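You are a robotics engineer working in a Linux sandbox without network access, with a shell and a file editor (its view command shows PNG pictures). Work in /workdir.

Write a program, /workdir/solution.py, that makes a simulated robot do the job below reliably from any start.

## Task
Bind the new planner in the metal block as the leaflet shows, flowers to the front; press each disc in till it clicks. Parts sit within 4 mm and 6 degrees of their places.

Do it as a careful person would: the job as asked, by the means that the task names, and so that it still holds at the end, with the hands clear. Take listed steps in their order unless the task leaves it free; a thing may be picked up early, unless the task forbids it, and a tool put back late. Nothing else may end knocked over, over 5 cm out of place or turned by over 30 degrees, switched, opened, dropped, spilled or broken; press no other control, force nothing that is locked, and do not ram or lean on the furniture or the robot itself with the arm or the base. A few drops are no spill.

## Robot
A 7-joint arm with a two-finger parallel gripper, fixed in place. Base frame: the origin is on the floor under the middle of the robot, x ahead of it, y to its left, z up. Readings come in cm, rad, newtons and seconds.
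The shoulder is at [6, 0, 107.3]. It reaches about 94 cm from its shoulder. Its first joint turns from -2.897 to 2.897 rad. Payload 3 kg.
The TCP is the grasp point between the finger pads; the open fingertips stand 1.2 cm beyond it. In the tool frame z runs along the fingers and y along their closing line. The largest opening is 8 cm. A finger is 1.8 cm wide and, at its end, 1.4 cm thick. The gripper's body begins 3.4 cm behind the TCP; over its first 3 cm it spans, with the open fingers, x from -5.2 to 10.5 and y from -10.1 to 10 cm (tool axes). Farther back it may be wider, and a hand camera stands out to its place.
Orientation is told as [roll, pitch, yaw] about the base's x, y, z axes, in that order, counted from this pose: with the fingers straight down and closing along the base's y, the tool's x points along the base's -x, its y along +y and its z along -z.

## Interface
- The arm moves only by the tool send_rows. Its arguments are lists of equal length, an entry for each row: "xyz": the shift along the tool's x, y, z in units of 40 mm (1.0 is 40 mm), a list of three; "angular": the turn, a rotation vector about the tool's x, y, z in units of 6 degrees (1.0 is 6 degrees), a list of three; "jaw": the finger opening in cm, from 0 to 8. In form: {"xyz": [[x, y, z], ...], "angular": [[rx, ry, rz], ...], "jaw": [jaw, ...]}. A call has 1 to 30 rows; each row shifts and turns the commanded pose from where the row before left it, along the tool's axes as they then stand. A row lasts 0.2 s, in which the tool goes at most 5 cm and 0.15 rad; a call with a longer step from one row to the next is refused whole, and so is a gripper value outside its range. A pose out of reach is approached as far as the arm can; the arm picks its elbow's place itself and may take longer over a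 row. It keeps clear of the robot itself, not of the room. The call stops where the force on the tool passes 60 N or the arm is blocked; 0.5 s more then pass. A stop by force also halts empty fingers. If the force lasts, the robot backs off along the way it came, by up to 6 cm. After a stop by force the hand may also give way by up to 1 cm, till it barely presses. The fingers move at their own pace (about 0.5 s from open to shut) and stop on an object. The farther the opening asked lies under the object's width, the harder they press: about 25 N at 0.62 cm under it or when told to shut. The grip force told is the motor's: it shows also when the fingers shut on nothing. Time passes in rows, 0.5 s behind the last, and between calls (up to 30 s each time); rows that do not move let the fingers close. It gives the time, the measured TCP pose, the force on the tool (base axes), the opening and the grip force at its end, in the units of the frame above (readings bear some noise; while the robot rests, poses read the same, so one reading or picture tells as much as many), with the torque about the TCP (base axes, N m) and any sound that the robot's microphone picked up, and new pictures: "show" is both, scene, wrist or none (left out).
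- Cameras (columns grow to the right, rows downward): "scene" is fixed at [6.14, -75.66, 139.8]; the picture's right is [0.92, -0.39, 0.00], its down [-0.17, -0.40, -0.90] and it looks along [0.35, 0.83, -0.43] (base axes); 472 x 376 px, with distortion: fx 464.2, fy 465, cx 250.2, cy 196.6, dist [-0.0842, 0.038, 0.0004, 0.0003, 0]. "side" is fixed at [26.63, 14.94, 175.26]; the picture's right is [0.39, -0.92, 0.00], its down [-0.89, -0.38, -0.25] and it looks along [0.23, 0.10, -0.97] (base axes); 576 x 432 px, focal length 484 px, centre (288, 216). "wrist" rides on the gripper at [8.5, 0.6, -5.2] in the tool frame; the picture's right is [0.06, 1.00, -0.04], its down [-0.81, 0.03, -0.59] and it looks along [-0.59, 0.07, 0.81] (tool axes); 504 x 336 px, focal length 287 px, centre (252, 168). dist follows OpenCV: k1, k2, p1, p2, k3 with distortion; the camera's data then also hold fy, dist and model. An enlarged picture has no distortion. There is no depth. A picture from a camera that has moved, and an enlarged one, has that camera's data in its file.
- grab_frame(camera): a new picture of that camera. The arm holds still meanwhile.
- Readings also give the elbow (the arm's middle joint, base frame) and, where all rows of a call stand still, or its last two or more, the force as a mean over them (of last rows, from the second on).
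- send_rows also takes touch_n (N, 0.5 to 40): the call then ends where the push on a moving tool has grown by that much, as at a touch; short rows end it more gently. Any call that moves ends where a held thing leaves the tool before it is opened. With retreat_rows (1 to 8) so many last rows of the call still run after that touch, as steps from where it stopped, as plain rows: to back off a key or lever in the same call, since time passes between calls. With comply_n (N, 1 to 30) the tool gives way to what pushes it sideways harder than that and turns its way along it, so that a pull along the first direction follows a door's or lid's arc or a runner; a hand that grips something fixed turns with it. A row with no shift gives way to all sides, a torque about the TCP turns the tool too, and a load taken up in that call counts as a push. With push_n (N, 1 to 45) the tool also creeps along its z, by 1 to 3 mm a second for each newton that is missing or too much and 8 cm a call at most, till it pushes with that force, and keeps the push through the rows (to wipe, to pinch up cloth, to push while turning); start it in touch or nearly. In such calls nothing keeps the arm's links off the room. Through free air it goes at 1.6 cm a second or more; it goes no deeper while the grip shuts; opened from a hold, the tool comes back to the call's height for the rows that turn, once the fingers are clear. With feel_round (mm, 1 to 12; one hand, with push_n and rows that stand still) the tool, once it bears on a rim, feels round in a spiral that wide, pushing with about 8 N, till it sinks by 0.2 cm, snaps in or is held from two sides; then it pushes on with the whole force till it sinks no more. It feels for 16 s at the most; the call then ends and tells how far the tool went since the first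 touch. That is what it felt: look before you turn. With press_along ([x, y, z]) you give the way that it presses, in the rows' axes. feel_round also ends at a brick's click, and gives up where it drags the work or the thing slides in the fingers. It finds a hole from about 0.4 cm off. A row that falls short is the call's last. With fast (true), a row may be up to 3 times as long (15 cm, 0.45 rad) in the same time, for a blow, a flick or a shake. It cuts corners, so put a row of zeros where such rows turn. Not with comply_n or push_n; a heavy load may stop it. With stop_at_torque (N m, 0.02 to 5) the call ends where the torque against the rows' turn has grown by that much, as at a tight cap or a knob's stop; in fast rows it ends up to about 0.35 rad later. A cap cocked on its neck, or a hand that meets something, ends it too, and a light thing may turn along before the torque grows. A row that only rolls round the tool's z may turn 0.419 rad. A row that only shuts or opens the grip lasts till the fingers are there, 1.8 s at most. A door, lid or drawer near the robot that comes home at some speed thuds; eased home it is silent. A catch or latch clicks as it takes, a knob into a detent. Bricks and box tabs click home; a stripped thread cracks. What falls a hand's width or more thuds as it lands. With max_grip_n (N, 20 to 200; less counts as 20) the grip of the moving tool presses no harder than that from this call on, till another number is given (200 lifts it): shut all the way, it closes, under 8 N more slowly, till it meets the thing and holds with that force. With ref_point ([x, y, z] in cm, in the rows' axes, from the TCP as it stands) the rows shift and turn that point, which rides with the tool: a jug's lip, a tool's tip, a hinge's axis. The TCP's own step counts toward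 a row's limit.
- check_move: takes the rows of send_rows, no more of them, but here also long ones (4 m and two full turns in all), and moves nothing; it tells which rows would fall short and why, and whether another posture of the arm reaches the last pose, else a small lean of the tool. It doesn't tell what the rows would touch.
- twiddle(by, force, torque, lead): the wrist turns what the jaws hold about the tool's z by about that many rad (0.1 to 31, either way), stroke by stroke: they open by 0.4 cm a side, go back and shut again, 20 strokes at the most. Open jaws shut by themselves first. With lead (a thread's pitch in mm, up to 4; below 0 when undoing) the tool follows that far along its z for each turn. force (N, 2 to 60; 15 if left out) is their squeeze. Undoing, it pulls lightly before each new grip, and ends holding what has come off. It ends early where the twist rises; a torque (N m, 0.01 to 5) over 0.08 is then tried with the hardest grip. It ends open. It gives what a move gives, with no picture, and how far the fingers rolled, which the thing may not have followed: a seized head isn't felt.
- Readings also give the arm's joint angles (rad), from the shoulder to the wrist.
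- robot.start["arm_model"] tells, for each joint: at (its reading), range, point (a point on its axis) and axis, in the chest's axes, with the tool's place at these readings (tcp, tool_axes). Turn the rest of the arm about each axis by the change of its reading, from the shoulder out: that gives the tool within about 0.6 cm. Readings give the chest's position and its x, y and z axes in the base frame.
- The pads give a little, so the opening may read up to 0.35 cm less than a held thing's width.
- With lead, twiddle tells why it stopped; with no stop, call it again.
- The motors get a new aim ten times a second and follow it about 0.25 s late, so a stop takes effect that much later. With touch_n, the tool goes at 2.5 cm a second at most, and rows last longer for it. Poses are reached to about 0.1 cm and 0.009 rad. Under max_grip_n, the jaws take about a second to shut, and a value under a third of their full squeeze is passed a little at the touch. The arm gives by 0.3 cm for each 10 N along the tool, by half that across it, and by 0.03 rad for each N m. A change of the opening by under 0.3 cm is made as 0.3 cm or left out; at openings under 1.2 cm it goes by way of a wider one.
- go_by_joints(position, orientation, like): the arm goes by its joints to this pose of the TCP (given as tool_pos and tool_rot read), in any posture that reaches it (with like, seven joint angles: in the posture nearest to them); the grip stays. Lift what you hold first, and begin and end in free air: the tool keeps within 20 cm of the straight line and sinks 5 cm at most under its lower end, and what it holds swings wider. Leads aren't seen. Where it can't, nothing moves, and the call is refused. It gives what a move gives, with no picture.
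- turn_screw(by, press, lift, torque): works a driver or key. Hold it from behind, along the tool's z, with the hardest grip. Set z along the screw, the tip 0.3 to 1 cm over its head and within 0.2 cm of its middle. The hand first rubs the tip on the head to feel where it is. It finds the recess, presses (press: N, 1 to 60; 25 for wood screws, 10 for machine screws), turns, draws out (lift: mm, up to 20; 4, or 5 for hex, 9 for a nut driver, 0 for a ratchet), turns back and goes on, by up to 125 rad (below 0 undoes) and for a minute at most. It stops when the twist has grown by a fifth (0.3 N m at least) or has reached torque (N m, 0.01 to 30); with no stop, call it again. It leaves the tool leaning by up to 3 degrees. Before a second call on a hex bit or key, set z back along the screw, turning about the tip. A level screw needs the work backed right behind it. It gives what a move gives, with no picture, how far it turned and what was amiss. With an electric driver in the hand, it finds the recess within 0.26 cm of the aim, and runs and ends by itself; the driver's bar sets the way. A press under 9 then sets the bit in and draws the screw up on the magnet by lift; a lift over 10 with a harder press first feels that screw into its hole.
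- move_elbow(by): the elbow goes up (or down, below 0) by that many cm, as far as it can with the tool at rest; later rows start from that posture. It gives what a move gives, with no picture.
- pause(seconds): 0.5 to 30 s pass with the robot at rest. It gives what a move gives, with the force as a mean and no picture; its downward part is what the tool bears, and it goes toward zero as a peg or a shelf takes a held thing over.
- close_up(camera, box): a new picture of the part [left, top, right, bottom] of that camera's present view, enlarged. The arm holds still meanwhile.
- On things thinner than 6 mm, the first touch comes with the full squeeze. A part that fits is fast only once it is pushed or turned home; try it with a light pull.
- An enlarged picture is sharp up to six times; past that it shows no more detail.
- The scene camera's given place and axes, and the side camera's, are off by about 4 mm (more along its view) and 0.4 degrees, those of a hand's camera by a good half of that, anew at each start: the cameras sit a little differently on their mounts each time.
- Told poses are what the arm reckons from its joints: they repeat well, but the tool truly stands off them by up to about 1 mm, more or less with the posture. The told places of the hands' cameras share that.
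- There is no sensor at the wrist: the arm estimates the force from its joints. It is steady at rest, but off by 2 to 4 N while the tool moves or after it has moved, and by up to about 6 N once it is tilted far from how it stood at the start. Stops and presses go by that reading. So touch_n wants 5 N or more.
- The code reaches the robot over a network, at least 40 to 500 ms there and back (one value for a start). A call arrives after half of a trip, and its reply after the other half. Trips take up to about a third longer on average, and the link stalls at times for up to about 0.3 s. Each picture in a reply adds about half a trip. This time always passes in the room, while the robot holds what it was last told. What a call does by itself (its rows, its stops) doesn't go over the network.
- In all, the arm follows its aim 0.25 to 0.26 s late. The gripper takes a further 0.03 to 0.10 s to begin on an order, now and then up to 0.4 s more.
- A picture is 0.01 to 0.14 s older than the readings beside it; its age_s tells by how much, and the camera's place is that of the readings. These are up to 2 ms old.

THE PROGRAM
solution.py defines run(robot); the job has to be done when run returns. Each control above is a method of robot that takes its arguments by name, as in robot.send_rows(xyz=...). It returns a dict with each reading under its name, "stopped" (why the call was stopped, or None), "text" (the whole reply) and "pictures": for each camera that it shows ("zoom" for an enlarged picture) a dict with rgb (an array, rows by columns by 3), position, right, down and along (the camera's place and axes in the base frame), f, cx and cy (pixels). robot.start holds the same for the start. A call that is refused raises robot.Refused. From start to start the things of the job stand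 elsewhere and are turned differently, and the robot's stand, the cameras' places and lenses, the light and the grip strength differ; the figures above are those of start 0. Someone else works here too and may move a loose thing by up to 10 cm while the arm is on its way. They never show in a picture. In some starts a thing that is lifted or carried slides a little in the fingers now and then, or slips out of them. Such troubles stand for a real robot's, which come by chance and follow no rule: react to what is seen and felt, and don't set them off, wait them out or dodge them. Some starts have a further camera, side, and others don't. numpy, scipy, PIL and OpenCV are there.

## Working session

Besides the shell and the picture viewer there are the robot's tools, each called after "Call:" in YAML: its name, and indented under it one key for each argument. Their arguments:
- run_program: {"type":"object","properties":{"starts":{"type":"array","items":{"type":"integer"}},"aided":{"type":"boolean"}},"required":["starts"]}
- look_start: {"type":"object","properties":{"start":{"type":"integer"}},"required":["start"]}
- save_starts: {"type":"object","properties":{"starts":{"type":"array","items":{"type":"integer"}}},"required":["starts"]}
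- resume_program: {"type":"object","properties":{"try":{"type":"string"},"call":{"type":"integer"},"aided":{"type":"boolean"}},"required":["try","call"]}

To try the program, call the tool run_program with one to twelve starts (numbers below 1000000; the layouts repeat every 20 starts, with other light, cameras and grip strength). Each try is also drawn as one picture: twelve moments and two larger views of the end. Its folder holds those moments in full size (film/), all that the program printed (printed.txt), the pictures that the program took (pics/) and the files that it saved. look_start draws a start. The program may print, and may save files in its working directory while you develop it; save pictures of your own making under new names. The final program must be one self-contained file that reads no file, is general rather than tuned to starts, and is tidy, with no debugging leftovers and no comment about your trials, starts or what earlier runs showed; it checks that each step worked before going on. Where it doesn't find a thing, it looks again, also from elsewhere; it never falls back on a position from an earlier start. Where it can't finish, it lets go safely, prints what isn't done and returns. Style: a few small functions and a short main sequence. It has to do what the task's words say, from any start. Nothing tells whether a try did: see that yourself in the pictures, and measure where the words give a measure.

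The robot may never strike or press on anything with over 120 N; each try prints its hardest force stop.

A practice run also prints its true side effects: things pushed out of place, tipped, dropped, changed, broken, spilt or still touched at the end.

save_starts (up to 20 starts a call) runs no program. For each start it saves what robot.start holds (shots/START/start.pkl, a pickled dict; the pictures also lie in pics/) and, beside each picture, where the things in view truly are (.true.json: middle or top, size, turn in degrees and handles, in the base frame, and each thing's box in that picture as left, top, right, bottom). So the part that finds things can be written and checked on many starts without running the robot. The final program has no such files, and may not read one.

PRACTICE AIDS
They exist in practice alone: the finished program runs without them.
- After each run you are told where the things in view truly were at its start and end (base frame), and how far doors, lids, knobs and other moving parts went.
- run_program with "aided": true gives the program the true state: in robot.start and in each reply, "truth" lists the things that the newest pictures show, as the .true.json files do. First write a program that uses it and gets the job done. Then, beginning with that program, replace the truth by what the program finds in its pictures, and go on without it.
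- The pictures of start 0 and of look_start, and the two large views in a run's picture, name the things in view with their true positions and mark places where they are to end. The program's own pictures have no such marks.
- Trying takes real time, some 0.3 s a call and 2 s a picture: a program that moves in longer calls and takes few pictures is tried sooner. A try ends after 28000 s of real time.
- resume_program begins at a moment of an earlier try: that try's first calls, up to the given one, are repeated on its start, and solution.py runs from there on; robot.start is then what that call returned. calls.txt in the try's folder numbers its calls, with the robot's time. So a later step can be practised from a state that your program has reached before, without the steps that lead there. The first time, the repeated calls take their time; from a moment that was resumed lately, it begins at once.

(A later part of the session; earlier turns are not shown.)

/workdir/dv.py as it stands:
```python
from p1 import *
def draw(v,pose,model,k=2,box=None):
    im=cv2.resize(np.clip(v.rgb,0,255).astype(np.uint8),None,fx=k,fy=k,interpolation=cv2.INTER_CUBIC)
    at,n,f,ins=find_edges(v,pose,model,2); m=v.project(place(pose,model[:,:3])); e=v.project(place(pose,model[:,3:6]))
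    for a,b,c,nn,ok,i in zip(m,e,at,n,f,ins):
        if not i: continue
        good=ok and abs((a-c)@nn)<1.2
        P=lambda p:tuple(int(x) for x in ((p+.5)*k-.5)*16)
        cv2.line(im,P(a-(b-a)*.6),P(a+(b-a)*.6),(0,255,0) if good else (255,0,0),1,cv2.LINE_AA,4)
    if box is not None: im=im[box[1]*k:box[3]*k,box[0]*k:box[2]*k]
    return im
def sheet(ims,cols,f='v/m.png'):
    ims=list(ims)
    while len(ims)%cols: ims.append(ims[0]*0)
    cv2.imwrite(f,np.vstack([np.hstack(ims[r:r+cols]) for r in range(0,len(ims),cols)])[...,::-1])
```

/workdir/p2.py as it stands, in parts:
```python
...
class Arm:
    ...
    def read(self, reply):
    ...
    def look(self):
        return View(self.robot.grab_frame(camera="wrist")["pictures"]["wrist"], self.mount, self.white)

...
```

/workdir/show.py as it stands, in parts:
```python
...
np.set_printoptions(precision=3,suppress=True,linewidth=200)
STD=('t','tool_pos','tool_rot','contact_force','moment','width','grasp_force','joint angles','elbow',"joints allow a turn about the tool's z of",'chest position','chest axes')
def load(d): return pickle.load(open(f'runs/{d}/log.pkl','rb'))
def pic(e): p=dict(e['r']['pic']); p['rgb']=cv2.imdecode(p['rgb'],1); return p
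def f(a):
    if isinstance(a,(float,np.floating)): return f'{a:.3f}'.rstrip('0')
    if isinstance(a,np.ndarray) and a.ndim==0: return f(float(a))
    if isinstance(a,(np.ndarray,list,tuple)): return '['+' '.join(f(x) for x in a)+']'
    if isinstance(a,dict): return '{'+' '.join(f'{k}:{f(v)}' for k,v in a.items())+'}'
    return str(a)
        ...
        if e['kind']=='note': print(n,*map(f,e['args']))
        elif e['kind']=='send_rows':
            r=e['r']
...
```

View /workdir/runs/009_start2/film.png

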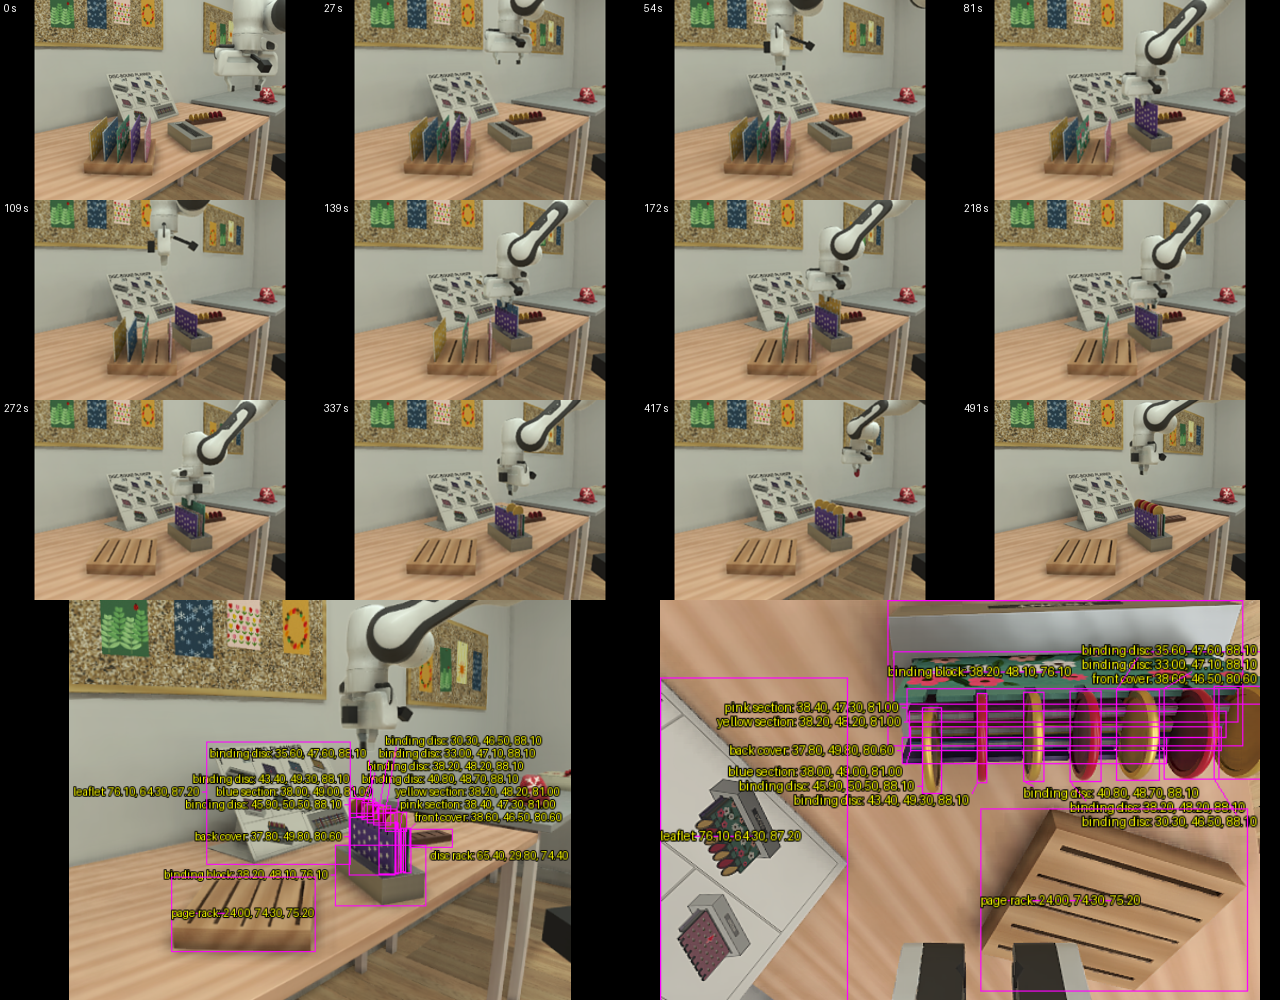

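Call:
run_program:
  starts: [1,3,4,5,6,7,8,9]
  aided: true

```text
start 1: the program ran to its end; ended at 495 s after 402 calls; force stops 0; side effects: none; picture: runs/010_start1/film.png
truly, at the start (base frame, cm): binding block middle [55.2, 35.2, 75.7], turned 113.0 degrees; front cover middle [30.8, 53.2, 79.8], turned -59.0 degrees; pink section middle [40.8, 59.2, 79.5], turned 121.0 degrees; yellow section middle [37.5, 57.2, 79.5], turned 121.0 degrees; blue section middle [27.7, 51.3, 79.5], turned 121.0 degrees; back cover middle [34.1, 55.2, 79.8], turned -59.0 degrees; binding disc middle [55.5, 1.4, 75.9], turned 104.0 degrees; binding disc middle [53.7, 7.1, 75.9], turned -75.0 degrees; binding disc middle [51.3, 15.7, 75.9], turned -75.0 degrees; binding disc middle [54.7, 4.3, 75.9], turned -73.0 degrees; binding disc middle [50.5, 18.5, 75.9], turned 106.0 degrees; binding disc middle [52.2, 12.8, 75.9], turned -75.0 degrees; binding disc middle [52.9, 10.0, 75.9], turned -75.0 degrees; disc rack middle [53.0, 10.0, 74.2], turned -75.0 degrees
truly, at the end (base frame, cm): binding block middle [55.2, 35.2, 75.7], turned 113.0 degrees; front cover middle [56.6, 35.9, 79.8], turned 113.0 degrees; pink section middle [56.0, 35.6, 80.1], turned 113.0 degrees; yellow section middle [55.3, 35.3, 80.1], turned 113.0 degrees; blue section middle [54.5, 35.0, 80.1], turned 113.0 degrees; back cover middle [53.8, 34.7, 79.8], turned -67.0 degrees; binding disc middle [63.8, 44.6, 73.5], turned -163.0 degrees; binding disc middle [54.1, 34.8, 86.6], turned -66.0 degrees; binding disc middle [53.9, 37.4, 86.6], turned -67.0 degrees; binding disc middle [57.5, 30.9, 86.6], turned -66.0 degrees; binding disc middle [56.5, 33.2, 86.6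], turned 113.0 degrees; binding disc middle [52.4, 39.4, 86.6], turned -67.0 degrees; binding disc middle [58.4, 28.7, 86.6], turned -67.0 degrees; leaflet middle [72.0, 56.6, 87.5], turned -55.0 degrees; page rack middle [34.2, 55.2, 74.9], turned -59.0 degrees; disc rack middle [53.0, 10.0, 74.2], turned -74.0 degrees

start 3: the program ran to its end; ended at 524 s after 344 calls; force stops 0; side effects: none; picture: runs/010_start3/film.png
truly, at the start (base frame, cm): binding block middle [30.0, 75.0, 76.0], turned 173.0 degrees; front cover middle [-0.9, 67.6, 80.2], turned 0.0 degrees; pink section middle [-0.9, 71.6, 79.9], turned 0.0 degrees; yellow section middle [-0.9, 75.5, 79.9], turned 0.0 degrees; blue section middle [-1.0, 59.9, 79.9], turned 180.0 degrees; back cover middle [-1.0, 63.7, 80.2], turned 0.0 degrees; binding disc middle [35.4, 52.8, 76.2], turned 176.0 degrees; binding disc middle [41.4, 52.4, 76.2], turned 176.0 degrees; binding disc middle [38.4, 52.6, 76.2], turned 176.0 degrees; binding disc middle [50.4, 51.8, 76.2], turned 176.0 degrees; binding disc middle [47.4, 52.0, 76.2], turned -2.0 degrees; binding disc middle [44.4, 52.2, 76.2], turned -4.0 degrees; binding disc middle [53.4, 51.6, 76.2], turned -4.0 degrees
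truly, at the end (base frame, cm): binding block middle [30.1, 75.0, 76.0], turned 173.0 degrees; front cover middle [30.2, 76.6, 80.2], turned 173.0 degrees; pink section middle [30.1, 75.8, 80.6], turned -7.0 degrees; yellow section middle [30.0, 75.0, 80.6], turned -7.0 degrees; blue section middle [29.9, 74.2, 80.6], turned 173.0 degrees; back cover middle [29.8, 73.5, 80.2], turned -7.0 degrees; binding disc middle [32.5, 74.7, 87.1], turned 173.0 degrees; binding disc middle [34.9, 74.4, 87.1], turned 173.0 degrees; binding disc middle [22.7, 76.0, 87.1], turned 173.0 degrees; binding disc middle [30.0, 75.0, 87.1], turned 173.0 degrees; binding disc middle [37.4, 74.1, 87.1], turned -7.0 degrees; binding disc middle [25.1, 75.7, 87.1], turned -7.0 degrees; binding disc middle [27.6, 75.3, 87.1], turned -7.0 degrees; leaflet middle [33.4, 99.9, 87.8], turned 5.0 degrees; page rack middle [-0.9, 67.6, 75.3], turned 0.0 degrees; disc rack middle [44.4, 52.2, 74.5], turned -3.0 degrees

start 4: the program ran to its end; ended at 604 s after 379 calls; force stops 0; side effects: none; picture: runs/010_start4/film.png
truly, at the start (base frame, cm): binding block middle [26.6, 49.0, 75.7], turned -153.0 degrees; front cover middle [16.2, 66.5, 79.9], turned -98.0 degrees; pink section middle [20.3, 66.0, 79.6], turned 82.0 degrees; yellow section middle [8.5, 67.6, 79.6], turned 82.0 degrees; blue section middle [24.2, 65.5, 79.6], turned 82.0 degrees; back cover middle [12.3, 67.0, 79.9], turned -98.0 degrees; binding disc middle [53.2, 25.8, 75.9], turned 160.0 degrees; binding disc middle [44.7, 29.3, 75.9], turned -22.0 degrees; binding disc middle [41.8, 30.5, 75.9], turned 155.0 degrees; binding disc middle [39.0, 31.7, 75.9], turned 158.0 degrees; binding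 disc middle [50.3, 27.0, 75.9], turned -22.0 degrees; binding disc middle [56.0, 24.7, 75.9], turned 158.0 degrees; binding disc middle [47.5, 28.2, 75.9], turned 158.0 degrees; page rack middle [16.3, 66.5, 74.9], turned -98.0 degrees
truly, at the end (base frame, cm): binding block middle [26.6, 49.0, 75.7], turned -153.0 degrees; front cover middle [25.9, 50.4, 79.9], turned -153.0 degrees; pink section middle [26.3, 49.7, 80.3], turned 27.0 degrees; yellow section middle [26.6, 49.0, 80.3], turned 27.0 degrees; blue section middle [27.0, 48.3, 80.3], turned 27.0 degrees; back cover middle [27.4, 47.6, 79.9], turned -153.0 degrees; binding disc middle [24.4, 47.9, 87.0], turned -153.0 degrees; binding disc middle [22.1, 46.8, 87.0], turned 27.0 degrees; binding disc middle [19.9, 45.7, 87.0], turned -153.0 degrees; binding disc middle [31.1, 51.3, 87.0], turned -153.0 degrees; binding disc middle [28.9, 50.1, 87.0], turned 27.0 degrees; binding disc middle [26.6, 49.0, 87.0], turned -153.0 degrees; binding disc middle [33.4, 52.4, 87.0], turned -153.0 degrees; page rack middle [15.6, 66.6, 74.9], turned -98.0 degrees; disc rack middle [47.5, 28.2, 74.1], turned -22.0 degrees

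start 5: the program ran to its end; ended at 498 s after 371 calls; force stops 0; side effects: none; picture: runs/010_start5/film.png
truly, at the start (base frame, cm): binding block middle [33.1, 43.6, 75.6], turned 44.0 degrees; front cover middle [6.4, 63.6, 80.1], turned -60.0 degrees; pink section middle [17.2, 69.9, 79.8], turned 120.0 degrees; yellow section middle [2.7, 61.4, 79.8], turned 120.0 degrees; blue section middle [13.5, 67.8, 79.8], turned 120.0 degrees; back cover middle [10.0, 65.7, 80.1], turned -60.0 degrees; binding disc middle [42.8, 29.8, 75.8], turned -34.0 degrees; binding disc middle [53.6, 22.6, 75.8], turned -34.0 degrees; binding disc middle [45.5, 28.0, 75.8], turned -34.0 degrees; binding disc middle [56.3, 20.8, 75.8], turned -34.0 degrees; binding disc middle [48.2, 26.2, 75.8], turned -34.0 degrees; binding disc middle [59.0, 19.0, 75.8], turned -34.0 degrees; binding disc middle [50.9, 24.4, 75.8], turned -34.0 degrees; page rack middle [9.9, 65.6, 74.8], turned -60.0 degrees
truly, at the end (base frame, cm): binding block middle [33.1, 43.6, 75.6], turned 44.0 degrees; front cover middle [34.3, 42.5, 80.1], turned 44.0 degrees; pink section middle [33.8, 43.1, 80.5], turned 44.0 degrees; yellow section middle [33.2, 43.7, 80.5], turned 44.0 degrees; blue section middle [32.6, 44.3, 80.5], turned 44.0 degrees; back cover middle [32.0, 44.8, 80.1], turned -136.0 degrees; binding disc middle [31.3, 41.8, 87.6], turned 45.0 degrees; binding disc middle [37.0, 47.4, 87.6], turned 44.0 degrees; binding disc middle [35.1, 45.5, 87.6], turned 45.0 degrees; binding disc middle [29.4, 40.0, 87.6], turned 45.0 degrees; binding disc middle [38.9, 49.3, 87.6], turned 45.0 degrees; binding disc middle [33.2, 43.7, 87.6], turned 44.0 degrees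; binding disc middle [27.5, 38.1, 87.6], turned 45.0 degrees; leaflet middle [46.3, 78.0, 87.3], turned -44.0 degrees; disc rack middle [50.8, 24.3, 74.0], turned -33.0 degrees; page rack middle [10.2, 65.8, 74.8], turned -60.0 degrees

start 6: the program ran to its end; ended at 336 s after 214 calls; force stops 0; side effects: none; picture: runs/010_start6/film.png
truly, at the start (base frame, cm): binding block middle [65.0, 3.2, 75.7], turned 73.0 degrees; front cover middle [79.2, 27.4, 79.8], turned -105.0 degrees; pink section middle [83.0, 26.4, 79.5], turned -105.0 degrees; yellow section middle [71.8, 29.4, 79.5], turned 75.0 degrees; blue section middle [86.8, 25.4, 79.5], turned -105.0 degrees; back cover middle [75.4, 28.4, 79.8], turned -105.0 degrees; binding disc middle [66.3, -22.9, 75.9], turned 87.0 degrees; binding disc middle [65.6, -34.9, 75.9], turned 87.0 degrees; binding disc middle [65.2, -40.9, 75.9], turned 87.0 degrees; binding disc middle [65.4, -37.9, 75.9], turned 87.0 degrees; binding disc middle [66.1, -25.9, 75.9], turned 87.0 degrees; binding disc middle [65.9, -28.9, 75.9], turned 87.0 degrees; binding disc middle [65.7, -31.9, 75.9], turned 87.0 degrees
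truly, at the end (base frame, cm): binding block middle [65.0, 3.2, 75.7], turned 73.0 degrees; front cover middle [74.2, 27.2, 76.7], turned 168.0 degrees; pink section middle [65.7, 3.1, 80.2], turned -107.0 degrees; yellow section middle [65.0, 3.3, 80.2], turned 73.0 degrees; blue section middle [64.2, 3.5, 80.2], turned -107.0 degrees; back cover middle [63.5, 3.7, 79.8], turned -107.0 degrees; binding disc middle [66.3, -22.9, 75.9], turned 87.0 degrees; binding disc middle [65.6, -34.9, 75.9], turned 87.0 degrees; binding disc middle [65.2, -40.9, 75.9], turned 87.0 degrees; binding disc middle [65.4, -37.9, 75.9], turned 87.0 degrees; binding disc middle [66.1, -25.9, 75.9], turned 87.0 degrees; binding disc middle [65.9, -28.9, 75.9], turned 87.0 degrees; binding disc middle [65.7, -31.9, 75.9], turned 87.0 degrees; page rack middle [78.8, 27.4, 74.9], turned -105.0 degrees
Not finished: the front cover was not found

start 7: the program ran to its end; ended at 364 s after 206 calls; force stops 0; side effects: bind front on the floor; picture: runs/010_start7/film.png
truly, at the start (base frame, cm): binding block middle [20.1, 47.7, 75.5], turned 142.0 degrees; front cover middle [-3.7, 77.3, 79.5], turned -40.0 degrees; pink section middle [1.2, 83.1, 79.2], turned 140.0 degrees; yellow section middle [-1.3, 80.2, 79.2], turned 140.0 degrees; blue section middle [-8.5, 71.6, 79.2], turned 140.0 degrees; back cover middle [-6.2, 74.4, 79.5], turned -40.0 degrees; binding disc middle [41.9, 31.0, 75.7], turned 102.0 degrees; binding disc middle [39.6, 42.4, 75.7], turned -78.0 degrees; binding disc middle [41.3, 33.8, 75.7], turned 102.0 degrees; binding disc middle [39.0, 45.2, 75.7], turned 102.0 degrees; binding disc middle [40.7, 36.7, 75.7], turned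 104.0 degrees; binding disc middle [40.2, 39.5, 75.7], turned -78.0 degrees; binding disc middle [38.4, 48.1, 75.7], turned -78.0 degrees; disc rack middle [40.2, 39.5, 74.0], turned -78.0 degrees
truly, at the end (base frame, cm): binding block middle [20.1, 47.7, 75.5], turned 142.0 degrees; front cover middle [36.6, 15.6, -0.7], turned 84.0 degrees; pink section middle [20.5, 48.3, 79.8], turned 142.0 degrees; yellow section middle [20.1, 47.7, 79.8], turned 142.0 degrees; blue section middle [19.6, 47.0, 79.8], turned 142.0 degrees; back cover middle [19.2, 46.5, 79.5], turned -38.0 degrees; binding disc middle [41.9, 31.0, 75.7], turned 102.0 degrees; binding disc middle [39.6, 42.4, 75.7], turned -78.0 degrees; binding disc middle [41.3, 33.8, 75.7], turned 102.0 degrees; binding disc middle [39.0, 45.2, 75.7], turned 102.0 degrees; binding disc middle [40.7, 36.7, 75.7], turned 104.0 degrees; binding disc middle [40.2, 39.5, 75.7], turned -78.0 degrees; binding disc middle [38.4, 48.1, 75.7], turned -78.0 degrees
Not finished: the front cover was not found

start 8: the program ran to its end; ended at 534 s after 378 calls; force stops 0; side effects: none; picture: runs/010_start8/film.png
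truly, at the start (base frame, cm): binding block middle [39.4, 57.0, 77.4], turned -134.0 degrees; front cover middle [20.3, 75.8, 81.6], turned -41.0 degrees; pink section middle [15.2, 70.0, 81.3], turned 139.0 degrees; yellow section middle [22.9, 78.8, 81.3], turned -41.0 degrees; blue section middle [25.5, 81.8, 81.3], turned -41.0 degrees; back cover middle [17.7, 72.8, 81.6], turned -41.0 degrees; binding disc middle [57.9, 36.3, 77.6], turned 1.0 degrees; binding disc middle [60.9, 36.4, 77.6], turned 1.0 degrees; binding disc middle [73.0, 36.5, 77.6], turned 1.0 degrees; binding disc middle [70.0, 36.5, 77.6], turned -179.0 degrees; binding disc middle [66.9, 36.5, 77.6], turned 1.0 degrees; binding disc middle [54.8, 36.3, 77.6], turned -179.0 degrees; binding disc middle [63.9, 36.4, 77.6], turned -179.0 degrees; page rack middle [20.4, 75.9, 76.6], turned -41.0 degrees
truly, at the end (base frame, cm): binding block middle [39.5, 57.0, 77.4], turned -134.0 degrees; front cover middle [38.3, 58.2, 81.6], turned -134.0 degrees; pink section middle [38.9, 57.6, 82.0], turned 46.0 degrees; yellow section middle [39.5, 57.1, 82.0], turned -134.0 degrees; blue section middle [40.1, 56.5, 82.0], turned -134.0 degrees; back cover middle [40.6, 56.0, 81.6], turned -134.0 degrees; binding disc middle [34.3, 51.8, 88.6], turned 46.0 degrees; binding disc middle [36.0, 53.5, 88.6], turned 46.0 degrees; binding disc middle [37.7, 55.3, 88.6], turned 46.0 degrees; binding disc middle [39.5, 57.1, 88.6], turned -134.0 degrees; binding disc middle [41.2, 58.9, 88.6], turned 46.0 degrees; binding disc middle [42.9, 60.7, 88.6], turned -134.0 degrees; binding disc middle [44.7, 62.4, 88.6], turned -134.0 degrees; page rack middle [20.9, 76.5, 76.6], turned -42.0 degrees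; disc rack middle [64.0, 36.4, 75.9], turned 1.0 degrees; leaflet middle [71.3, 72.7, 88.0], turned -40.0 degrees

start 9: the program ran to its end; ended at 591 s after 366 calls; force stops 1, the hardest at 88 N; side effects: none; picture: runs/010_start9/film.png
truly, at the start (base frame, cm): binding block middle [70.9, 35.0, 75.6], turned -127.0 degrees; front cover middle [52.0, 65.0, 79.9], turned -78.0 degrees; pink section middle [60.0, 66.7, 79.5], turned 102.0 degrees; yellow section middle [56.1, 65.8, 79.5], turned 102.0 degrees; blue section middle [44.2, 63.3, 79.5], turned 102.0 degrees; back cover middle [48.0, 64.1, 79.9], turned -78.0 degrees; binding disc middle [74.9, 14.3, 75.8], turned -81.0 degrees; binding disc middle [76.9, 1.9, 75.8], turned -81.0 degrees; binding disc middle [75.4, 11.2, 75.8], turned -81.0 degrees; binding disc middle [77.9, -4.3, 75.8], turned -81.0 degrees; binding disc middle [77.4, -1.2, 75.8], turned -82.0 degrees; binding disc middle [75.9, 8.1, 75.8], turned -79.0 degrees; binding disc middle [76.4, 5.0, 75.8], turned -81.0 degrees; disc rack middle [76.5, 5.0, 73.9], turned -81.0 degrees
truly, at the end (base frame, cm): binding block middle [70.9, 35.0, 75.6], turned -127.0 degrees; front cover middle [69.7, 36.0, 79.9], turned -127.0 degrees; pink section middle [70.2, 35.5, 80.3], turned 53.0 degrees; yellow section middle [70.9, 35.0, 80.3], turned 53.0 degrees; blue section middle [71.6, 34.5, 80.3], turned 53.0 degrees; back cover middle [72.1, 34.1, 79.9], turned -127.0 degrees; binding disc middle [69.4, 33.0, 87.1], turned 52.0 degrees; binding disc middle [74.0, 39.1, 87.1], turned 53.0 degrees; binding disc middle [66.3, 28.9, 87.1], turned 53.0 degrees; binding disc middle [67.8, 30.9, 87.1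], turned 53.0 degrees; binding disc middle [72.5, 37.0, 87.1], turned 53.0 degrees; binding disc middle [70.9, 35.0, 87.1], turned 53.0 degrees; binding disc middle [75.6, 41.1, 87.1], turned 53.0 degrees; leaflet middle [92.3, 47.1, 86.7], turned -83.0 degrees; disc rack middle [76.5, 5.0, 73.9], turned -81.0 degrees
```

```bash
cd /workdir && cat > ev.py <<'EOF'
# events per run: in-hand offsets by truth, slips, moves
from show import *
import glob,os
from scipy.spatial.transform import Rotation as Rot
for d in sorted(glob.glob(f'runs/{sys.argv[1]}*'),key=lambda d:(d[5:8],int(d.split('start')[1]))):
    if not os.path.exists(d+'/log.pkl'): continue
    L=load(d[5:]); o=d[5:]+':'; last=None; cur=None; ref=None; pos={}
    for e in L:
        if e['kind']=='note' and e['args'][0] in('PAGE','DISC'): cur=e['args'][1]; ref=None; o+=' |'+cur[:2]
        if e['kind']=='send_rows':
            last=e['r']; jaw=e['kw']['jaw'][-1]
            if jaw>0: ref=None; t0=last['t']; z0=last['tool_pos'][2]
            if 'left the tool' in last['text']: o+=f" LEFT@{e['n']}(t+{last['t']-t0:.1f} z+{last['tool_pos'][2]-z0:.0f})"
        if e['kind']=='grab_frame' and e['r'].get('truth'):
            T=e['r']['truth']
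            for t in T:
                if t['name'] in('binding block','page rack','disc rack','leaflet'):
                    if t['name'] in pos and np.linalg.norm(np.subtract(t['centre'],pos[t['name']]))>.8: o+=f" MOVE@{e['n']} {t['name'][:6]}{f(np.subtract(t['centre'],pos[t['name']])[:2])}"
                    pos[t['name']]=t['centre']
            if cur and jaw==0 and last['width']>.15:
                name=cur if ' ' in cur else 'binding disc'; c=[t for t in T if t['name']==name]
                if not c: continue
                t=min(c,key=lambda t:np.linalg.norm(np.subtract(t['centre'],last['tool_pos'])))
                rel=np.subtract(t['centre'],last['tool_pos'])@Rot.from_euler('xyz',last['tool_rot']).as_matrix()
                if ref is None: ref=rel
                elif np.abs(rel-ref).max()>.17: o+=f" slide@{e['n']}{f((rel-ref)[[0,2]].round(1))}"+(f"t{t['tilt']}" if ' ' in cur else ''); ref=rel
    print(o, open(d+'/printed.txt').read()[-200:])
EOF
python3 ev.py 009; python3 ev.py 010
```

```text
009_start0: |ba |bl |ye LEFT@110(t+3.1 z+4) |pi |fr |go |go |go slide@267[0. -0.5] |go slide@286[0.1 -0.2] |re slide@307[0. -0.4] |re LEFT@326(t+8.6 z+25) |re 
009_start2: |ba slide@53[-0.2 -0.]t0 |bl MOVE@71 page r[-1.3 -7.2] |ye |pi |fr MOVE@169 page r[1.1 6.5] |go |go |go |go |re |re |re 
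010_start1: |ba |bl |ye |pi |fr |go |go |go |go |re |re |re 
010_start3: |ba |bl |ye |pi |fr |go |go |go |go |re |re |re 
010_start4: |ba |bl LEFT@85(t+5.1 z+16) |ye |pi |fr |go |go |go |go |re |re slide@351[0. -0.4] |re 
010_start5: |ba |bl |ye |pi |fr |go |go |go |go |re |re |re 
010_start6: |ba |bl MOVE@72 page r[-7.6 2.] |ye |pi |fr MOVE@178 page r[6.9 -2.] Not finished: the front cover was not found

010_start7: |ba |bl |ye MOVE@105 page r[-3.9 -4.8] |pi |fr MOVE@172 page r[4.2 4.9] Not finished: the front cover was not found

010_start8: |ba |bl MOVE@107 page r[-4.4 -4.8] |ye |pi |fr MOVE@209 page r[4.9 5.5] |go |go |go |go |re |re |re 
010_start9: |ba |bl |ye MOVE@102 page r[-9.6 -2.] |pi |fr MOVE@181 page r[9.1 1.7] |go |go |go |go |re slide@320[-0.1 -0.2] |re slide@338[-0.1 -0.1] |re 
```

```bash
cd /workdir && cat > sh.sh <<'EOF'
#!/bin/sh
python3 show.py "$@" | cut -c1-${W:-170} | sed -E 's/([ [-])0\./\1./g'
EOF
chmod +x sh.sh; ./sh.sh 010_start6 176 200 full; echo; ./sh.sh 010_start7 172 195 full; echo; ./sh.sh 010_start9 | grep -n "passed\|blocked\|60" | grep '>' | cut -c1-200
```

```text
176   > 253.4 [79.17, 27.58, 102.17] [.0, .002, 1.309] F [1.8, 1.3, .1] w 1.85 []
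177   > 256.8 [72.38, 29.32, 105.15] [.002, .0, -.265] F [1.9, -.2, .4] w 8.01 []
178    grab_frame
178 guess front cover 0 .865 [78.884 28.07 73.22 1.292 . .976]
179   > 262.5 [72.12, 30.04, 105.22] [.002, .0, -.277] F [1.2, 1.3, .8] w 8.01 ['heard: thud']
180    grab_frame
181   > 267.9 [57.92, -4.44, 124.33] [-.003, .351, -.087] F [2.3, -.2, 1.6] w 8.01 []
182    grab_frame
183   > 270.3 [51.05, 25.99, 124.39] [-.005, .351, .525] F [.5, -1.7, -.1] w 8.01 []
184    grab_frame
185   > 273.3 [28.05, 47.18, 124.42] [.009, .349, 1.133] F [1.7, -1.3, 2.1] w 8.01 []
186    grab_frame
187   > 275.7 [-3.06, 51.13, 124.12] [-.005, .351, 1.747] F [2.8, 1.2, 1.7] w 8.01 []
188    grab_frame
188 guess front cover 52 .648 [72.585 24.292 73.22 1.222 . .976]
189   > 283.2 [66.02, 26.47, 105.19] [.0, -.002, -.351] F [1.5, .0, .7] w 8.01 []
190    grab_frame
190 page back cover .331 .688 271.375 .339 [65.512 10.906 85.921 -1.861 . .976]
191   > 288.3 [46.72, -16.42, 124.33] [.004, .354, -.389] F [2.3, -.4, 1.7] w 8.01 []
192    grab_frame
193   > 290.3 [48.78, 9.97, 124.21] [-.007, .349, .23] F [2.4, -1.5, 1.5] w 8.01 []
194    grab_frame
195   > 292.4 [35.42, 32.73, 124.44] [.0, .346, .839] F [2.7, -.9, .1] w 8.01 []
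196    grab_frame
197   > 294.5 [11.41, 43.64, 124.38] [.005, .349, 1.449] F [1.2, .5, .7] w 8.01 []
198    grab_frame
199   > 298.9 [-4.93, 40.69, 124.31] [-.003, .335, 1.831] F [2.1, -1.7, .6] w 8.01 ["out of reach, approached as far as the arm can: row 4 (row 4: the arm would meet t
200    grab_frame
200 guess front cover 44 .634 [70.839 23.139 73.22 1.292 . .976]

172    grab_frame
172 guess front cover 0 .785 [-5.984 73.938 73.194 2.443 . .94]
173   > 290.0 [-10.44, 68.7, 105.2] [.0, .007, .874] F [-.5, 2.6, -1.3] w 7.96 []
174    grab_frame
175   > 294.4 [-3.03, 51.17, 124.31] [-.002, .347, 1.746] F [-2.1, 2.2, .4] w 7.96 []
176    grab_frame
177   > 297.1 [27.97, 47.08, 124.35] [-.002, .349, 1.133] F [-4.9, 2.8, -.5] w 7.96 []
178    grab_frame
179   > 299.7 [51.08, 26.02, 124.22] [.004, .354, .523] F [-3.3, 2.5, .0] w 7.96 []
180    grab_frame
181   > 302.4 [57.85, -4.51, 124.38] [.005, .349, -.08] F [-1.2, 4.8, -1.2] w 7.96 []
182    grab_frame
182 guess front cover 52 1.268 [2.051 63.845 73.194 2.478 . .94]
183   > 314.2 [-2.09, 58.39, 104.54] [-.006, .002, .908] F [-1.9, .9, -2.3] w 7.96 []
184    grab_frame
184 page back cover .172 .724 276.312 .293 [14.001 50.949 85.42 -.673 . .94]
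185   > 319.5 [-13.93, 40.06, 123.27] [-.023, .33, 1.988] F [-4.0, .7, -.3] w 7.96 ["out of reach, approached as far as the arm can: row 10 (row 10: the arm would mee
186    grab_frame
187   > 322.1 [11.47, 43.54, 124.19] [.005, .353, 1.447] F [-1.5, 1.0, -.2] w 7.96 []
188    grab_frame
189   > 324.6 [35.35, 32.72, 124.37] [.002, .351, .838] F [.1, 3.6, -.7] w 7.96 []
190    grab_frame
191   > 327.1 [48.85, 9.94, 124.36] [.005, .341, .229] F [-2.6, 3.5, -1.0] w 7.96 []
192    grab_frame
193   > 329.5 [46.79, -16.49, 124.45] [-.005, .349, -.386] F [-1.3, 3.2, -1.7] w 7.96 []
194    grab_frame
194 guess front cover 44 1.275 [-18.674 49.599 73.194 1.082 . .94]
195   > 344.1 [-12.55, 46.26, 105.25] [-.002, .0, 2.651] F [-.3, .0, .7] w 7.96 ['the upper arm leant on something, up to 40 N', 'heard: thud, thud, thud', 'hardest 

179:360   > 581.6 [67.79, 30.97, 91.22] [-.004, .002, 2.491] F [-.8, 1.1, -1.5] w .35 ['stops so far: 1, the hardest at 88 N']
```

```bash
cd /workdir && ./sh.sh 010_start1 | grep "holder\|pre disc\|touch\|DISC"; ./sh.sh 009_start2 | grep "holder\|pre disc\|touch\|DISC"
```

```text
180 DISC gold -7.62
180 guess disc holder 0 1.057 [53.316 10.357 75.091 1.833 . 1.]
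186 holder .75 [53.026 9.996 75.036 4.981 . .952]
190 pre disc .727 [.069 .012 .]
203 touch False [.013 -.026 .126] [.3 1.3 1.1]
214 DISC gold -2.54
218 pre disc 1. [.012 -.015 .]
230 touch False [.099 .037 .136] [.5 -.3 -1.4]
241 DISC gold 2.54
245 pre disc .968 [.062 -.004 .]
266 touch False [.015 -. .086] [.5 .1 -1.9]
277 DISC gold 7.62
281 pre disc 1. [.085 .051 .]
300 touch False [.001 .043 -.004] [1.6 .6 -1.8]
311 DISC red -5.08
315 pre disc .97 [-.007 .029 .]
328 touch False [.046 .08 .056] [.9 -.2 -1.7]
339 DISC red .
343 pre disc 1. [-.029 .062 .]
358 touch False [.032 .013 .126] [1. -1.9 -2.1]
369 DISC red 5.08
373 pre disc 1. [-.042 .04 .]
390 touch False [.008 .047 .006] [.5 -2.2 -2.1]
199 DISC gold -7.62
199 guess disc holder 0 .77 [65.459 29.674 75.312 1.833 . 1.]
205 holder .979 [65.466 29.803 75.453 4.995 . 1.055]
209 pre disc .788 [.096 .055 .]
221 touch True [.001 -.028 .018] [1.5 .4 2.2]
224 DISC gold -2.54
228 pre disc .857 [-.024 .1 .]
241 touch True [.018 .035 .008] [.9 . 1.8]
244 DISC gold 2.54
248 pre disc 1. [-.019 .187 .]
268 touch True [-.066 -.002 -.042] [-.5 1. 1.7]
271 DISC gold 7.62
275 pre disc .968 [-.009 .112 .]
290 touch False [.02 .071 .078] [1.3 2.1 1.1]
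301 DISC red -5.08
305 pre disc 1. [-.021 .042 .]
319 touch True [-.015 -.001 .008] [-.2 1.3 1.5]
322 DISC red .
326 pre disc .875 [.038 .061 .]
338 touch True [.011 .052 .128] [.7 .4 1.4]
341 DISC red 5.08
345 pre disc 1. [-.016 -.033 .]
365 touch True [.017 -.005 .108] [.2 .1 .7]
```

```bash
cd /workdir && cat > pics.py <<'EOF'
# pics.py cols run:n,n,n ...
from show import *
from dv import sheet
ims=[]
for a in sys.argv[2:]:
    d,ns=a.split(':'); L={e.get('n'):e for e in load(d)}
    for n in ns.split(','):
        n=int(n)
        while 'pic' not in L[n].get('r',{}): n-=1
        im=pic(L[n])['rgb']; im=cv2.resize(im,(504,336)) if im.shape[:2]!=(336,504) else im.copy()
        ims.append(cv2.putText(im,f'{d}:{n}',(3,14),0,.5,(255,0,0),1))
sheet(ims,int(sys.argv[1]))
EOF
./sh.sh 010_start1 196 240 full | cut -c1-150; ./sh.sh 009_start2 286 300 full| cut -c1-150;  W=300 ./sh.sh 010_start9 | grep -B3 -A3 "60 N\|passed" | head -20; python3 pics.py 3 010_start6:178,180 010_start7:172,174 010_start1:202,214 009_start2:289,301 010_start1:241
```

```text
196   > 259.5 [52.96, 10.05, 102.33] [-.002, .0, .268] F [1.6, .5, -1.4] w .33 []
197   > 261.3 [58.04, 28.65, 102.26] [.0, -.004, .405] F [.4, .3, -1.5] w .33 []
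198   > 262.5 [58.13, 28.53, 93.09] [-.002, -.002, .405] F [1.4, .9, -3.0] w .33 []
199    grab_frame
199 check block .85 [-.013 -.059 .] -.
200   > 263.9 [58.09, 28.46, 90.55] [-.002, -.002, .403] F [2.2, -.5, -.7] w .33 []
201   > 264.7 [58.04, 28.54, 90.68] [-.002, -.002, .405] F [1.8, -.9, -.4] w .33 []
201 settled [.043 -.01 -.056] -.
202    grab_frame
203   > 269.7 [58.1, 28.52, 88.15] [-.002, .0, .403] F [.3, 1.3, 1.1] w .33 ["stopped in row 21: the force on the tool changed by as much as was asked
203 touch False [.013 -.026 .126] [.3 1.3 1.1]
204   > 270.5 [58.07, 28.5, 88.14] [-.002, -.002, .405] F [-.1, 1.4, 4.1] w .33 []
204 push False [-.017 -.046 .116] [-.1 1.4 4.1]
205   > 271.4 [58.12, 28.52, 88.14] [-.002, -.003, .403] F [.1, 1.1, 5.6] w .33 []
205 push False [.033 -.026 .116] [.1 1.1 5.6]
206   > 272.2 [58.11, 28.52, 88.14] [-.002, -.005, .403] F [.2, 1.4, 7.5] w .33 []
206 push False [.023 -.026 .116] [.2 1.4 7.5]
207   > 273.0 [58.15, 28.54, 88.14] [-.002, -.007, .403] F [.3, 1.4, 10.9] w .33 []
207 push False [.063 -.006 .116] [.3 1.4 10.9]
208   > 273.8 [58.24, 28.55, 88.13] [-.002, -.009, .403] F [.3, 1.6, 11.8] w .33 []
208 push False [.153 .004 .106] [.3 1.6 11.8]
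209   > 274.6 [58.27, 28.59, 88.13] [-.004, -.01, .403] F [.5, .2, 16.1] w .33 []
209 push False [.183 .044 .106] [.5 .2 16.1]
210   > 275.5 [58.31, 28.65, 88.11] [-.002, -.01, .403] F [-.4, 1.3, 17.9] w .33 []
210 push False [.223 .104 .086] [-.4 1.3 17.9]
211   > 276.3 [58.36, 28.67, 88.11] [.002, -.011, .403] F [.7, 1.4, 20.2] w .33 ['heard: snap']
211 push True [.273 .124 .086] [.7 1.4 20.2]
212   > 278.1 [58.42, 28.69, 88.04] [.0, -.007, .403] F [1.3, -.3, -.9] w 1.23 []
213   > 279.1 [58.07, 28.52, 91.92] [-.002, .007, .412] F [.1, -.3, -2.1] w 1.23 []
214    grab_frame
214 DISC gold -2.54
215   > 280.4 [58.13, 28.52, 102.37] [.007, .003, .414] F [1.6, -.5, -3.9] w 1.73 []
216   > 281.8 [50.69, 18.56, 102.27] [.002, -.003, .264] F [.7, .0, -2.7] w 1.73 []
217   > 283.4 [50.61, 18.44, 81.97] [-.009, .004, .263] F [1.3, -.5, -.5] w 1.73 []
218    grab_frame
218 pre disc 1. [.012 -.015 .]
219   > 284.4 [50.66, 18.54, 79.68] [.002, .0, .272] F [.0, -1.4, -2.1] w 1.73 []
220   > 286.1 [50.67, 18.5, 77.47] [.002, .0, .272] F [1.5, -1.2, -.6] w 1.73 []
220 settled [.018 .034 -.081] -.004
221   > 287.5 [50.66, 18.52, 77.47] [.002, .0, .272] F [1.5, -1.0, -.4] w .33 []
222    grab_frame
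223   > 289.1 [50.64, 18.49, 80.53] [.002, -.002, .264] F [2.0, -1.0, -1.8] w .33 []
224   > 290.8 [50.67, 18.59, 102.25] [.002, .002, .265] F [1.1, -.5, -2.8] w .33 []
225   > 292.2 [56.12, 33.05, 102.22] [-.005, -.001, .408] F [.6, -2.8, -1.5] w .33 []
226   > 293.4 [56.26, 32.93, 93.0] [.003, .004, .405] F [.8, .1, -1.5] w .33 []
227    grab_frame
227 check block 1. [-.005 -.05 .025] -.001
228   > 294.9 [56.12, 33.02, 90.64] [-.005, -.004, .404] F [-.7, -.6, -.7] w .33 []
228 settled [.039 -.041 -.016] .001
229    grab_frame
230   > 300.3 [56.28, 33.03, 88.16] [.004, -.007, .405] F [.5, -.3, -1.4] w .33 ["stopped in row 23: the force on the tool changed by as much as was a
230 touch False [.099 .037 .136] [.5 -.3 -1.4]
231   > 301.2 [56.27, 33.03, 88.16] [.003, .0, .405] F [-.4, -.2, 1.9] w .33 []
231 push False [.089 .037 .136] [-.4 -.2 1.9]
232   > 302.0 [56.25, 33.02, 88.16] [.003, -.002, .405] F [-.2, -.1, 3.9] w .33 []
232 push False [.069 .027 .136] [-.2 -.1 3.9]
233   > 302.8 [56.28, 33.04, 88.15] [.004, -.004, .405] F [-.1, -.3, 7.2] w .33 []
233 push False [.099 .047 .126] [-.1 -.3 7.2]
234   > 303.6 [56.3, 33.05, 88.15] [.004, -.004, .405] F [-1.3, -.8, 9.8] w .33 []
234 push False [.119 .057 .126] [-1.3 -.8 9.8]
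235   > 304.5 [56.32, 33.08, 88.15] [.004, -.004, .405] F [-1.3, -.9, 11.6] w .33 []
235 push False [.139 .087 .126] [-1.3 -.9 11.6]
236   > 305.3 [56.34, 33.1, 88.15] [.002, -.005, .405] F [-1.5, -1.9, 15.5] w .33 []
236 push False [.159 .107 .126] [-1.5 -1.9 15.5]
237   > 306.1 [56.34, 33.11, 88.14] [.002, -.007, .405] F [-1.8, -2.0, 17.3] w .33 []
237 push False [.159 .117 .116] [-1.8 -2. 17.3]
238   > 306.9 [56.38, 33.13, 88.15] [.004, -.007, .405] F [-2.2, -3.0, 21.5] w .33 ['heard: snap']
238 push True [.199 .137 .126] [-2.2 -3. 21.5]
239   > 308.6 [56.39, 33.13, 88.09] [.002, -.009, .405] F [.4, -.4, -2.2] w 1.23 []
240   > 309.6 [56.2, 33.02, 91.9] [.002, .012, .405] F [.6, -.1, -2.9] w 1.23 []
286   > 388.1 [46.01, 49.85, 92.48] [-.005, .0, 1.784] F [.7, -.4, 1.4] w .35 []
287   > 389.0 [46.12, 49.84, 92.49] [-.005, .0, 1.784] F [2.4, .3, 1.2] w .35 []
288   > 389.8 [46.03, 49.84, 92.5] [-.005, .0, 1.784] F [1.8, .1, .6] w .35 []
288 settled [.01 -.034 -.008] .003
289    grab_frame
290   > 395.0 [46.09, 49.93, 89.97] [.0, -.002, 1.79] F [1.3, 2.1, 1.1] w .35 ["stopped in row 22: the force on the tool changed by as much as was ask
290 touch False [.02 .071 .078] [1.3 2.1 1.1]
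291   > 395.8 [46.06, 49.85, 89.93] [.0, -.002, 1.79] F [1.5, 1.9, 3.8] w .35 []
291 push False [-.01 -.009 .038] [1.5 1.9 3.8]
292   > 396.6 [46.08, 49.93, 89.94] [.0, -.004, 1.79] F [.2, .9, 6.4] w .35 []
292 push False [.01 .071 .048] [.2 .9 6.4]
293   > 397.5 [46.09, 49.91, 89.94] [-.002, -.004, 1.79] F [.4, 1.1, 8.0] w .35 []
293 push False [.02 .051 .048] [.4 1.1 8.]
294   > 398.3 [46.09, 49.93, 89.93] [-.002, -.006, 1.791] F [-.6, .8, 11.3] w .35 []
294 push False [.02 .071 .038] [-.6 .8 11.3]
295   > 399.1 [46.11, 50.03, 89.93] [-.002, -.007, 1.791] F [-1.1, 1.0, 13.3] w .35 []
295 push False [.04 .171 .038] [-1.1 1. 13.3]
296   > 399.9 [46.12, 50.04, 89.92] [-.003, -.009, 1.791] F [-1.1, 1.1, 16.5] w .35 []
296 push False [.05 .181 .028] [-1.1 1.1 16.5]
297   > 400.7 [46.13, 50.06, 89.92] [-.005, -.009, 1.791] F [-1.6, .8, 18.4] w .35 []
297 push False [.06 .201 .028] [-1.6 .8 18.4]
298   > 401.5 [46.13, 50.07, 89.93] [-.005, -.009, 1.791] F [-2.4, -.1, 21.8] w .35 []
298 push False [.06 .211 .038] [-2.4 -.1 21.8]
299   > 403.0 [46.11, 50.07, 89.92] [-.004, -.009, 1.791] F [.7, .7, -.1] w 1.15 []
300   > 404.0 [46.07, 49.9, 93.72] [.003, .007, 1.791] F [.0, 1.3, .3] w 1.15 []
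303 DISC red -5.08
307 pre disc .914 [-.007 .059 .]
311 settled [-.058 .016 .006] -.005
312   > 499.1 [77.09, 1.97, 77.29] [.007, .002, .157] F [-.4, 1.6, -.8] w .51 ['stops so far: 1, the hardest at 88 N', 'stopped in row 1: the force on the tool passed its limit at 88 N (the readings are from after the stop); the commanded pose is now the measured one']
314   > 501.2 [77.12, 1.95, 80.36] [-.004, -.004, .157] F [.3, 1.5, -.4] w .35 ['stops so far: 1, the hardest at 88 N']
315   > 503.8 [77.23, 1.88, 101.96] [.002, .003, .157] F [.5, 2.3, -.1] w .35 ['stops so far: 1, the hardest at 88 N']
316   > 508.4 [73.8, 39.12, 101.97] [-.002, -.002, 2.494] F [-.4, 1.4, -1.3] w .35 ['stops so far: 1, the hardest at 88 N']
```

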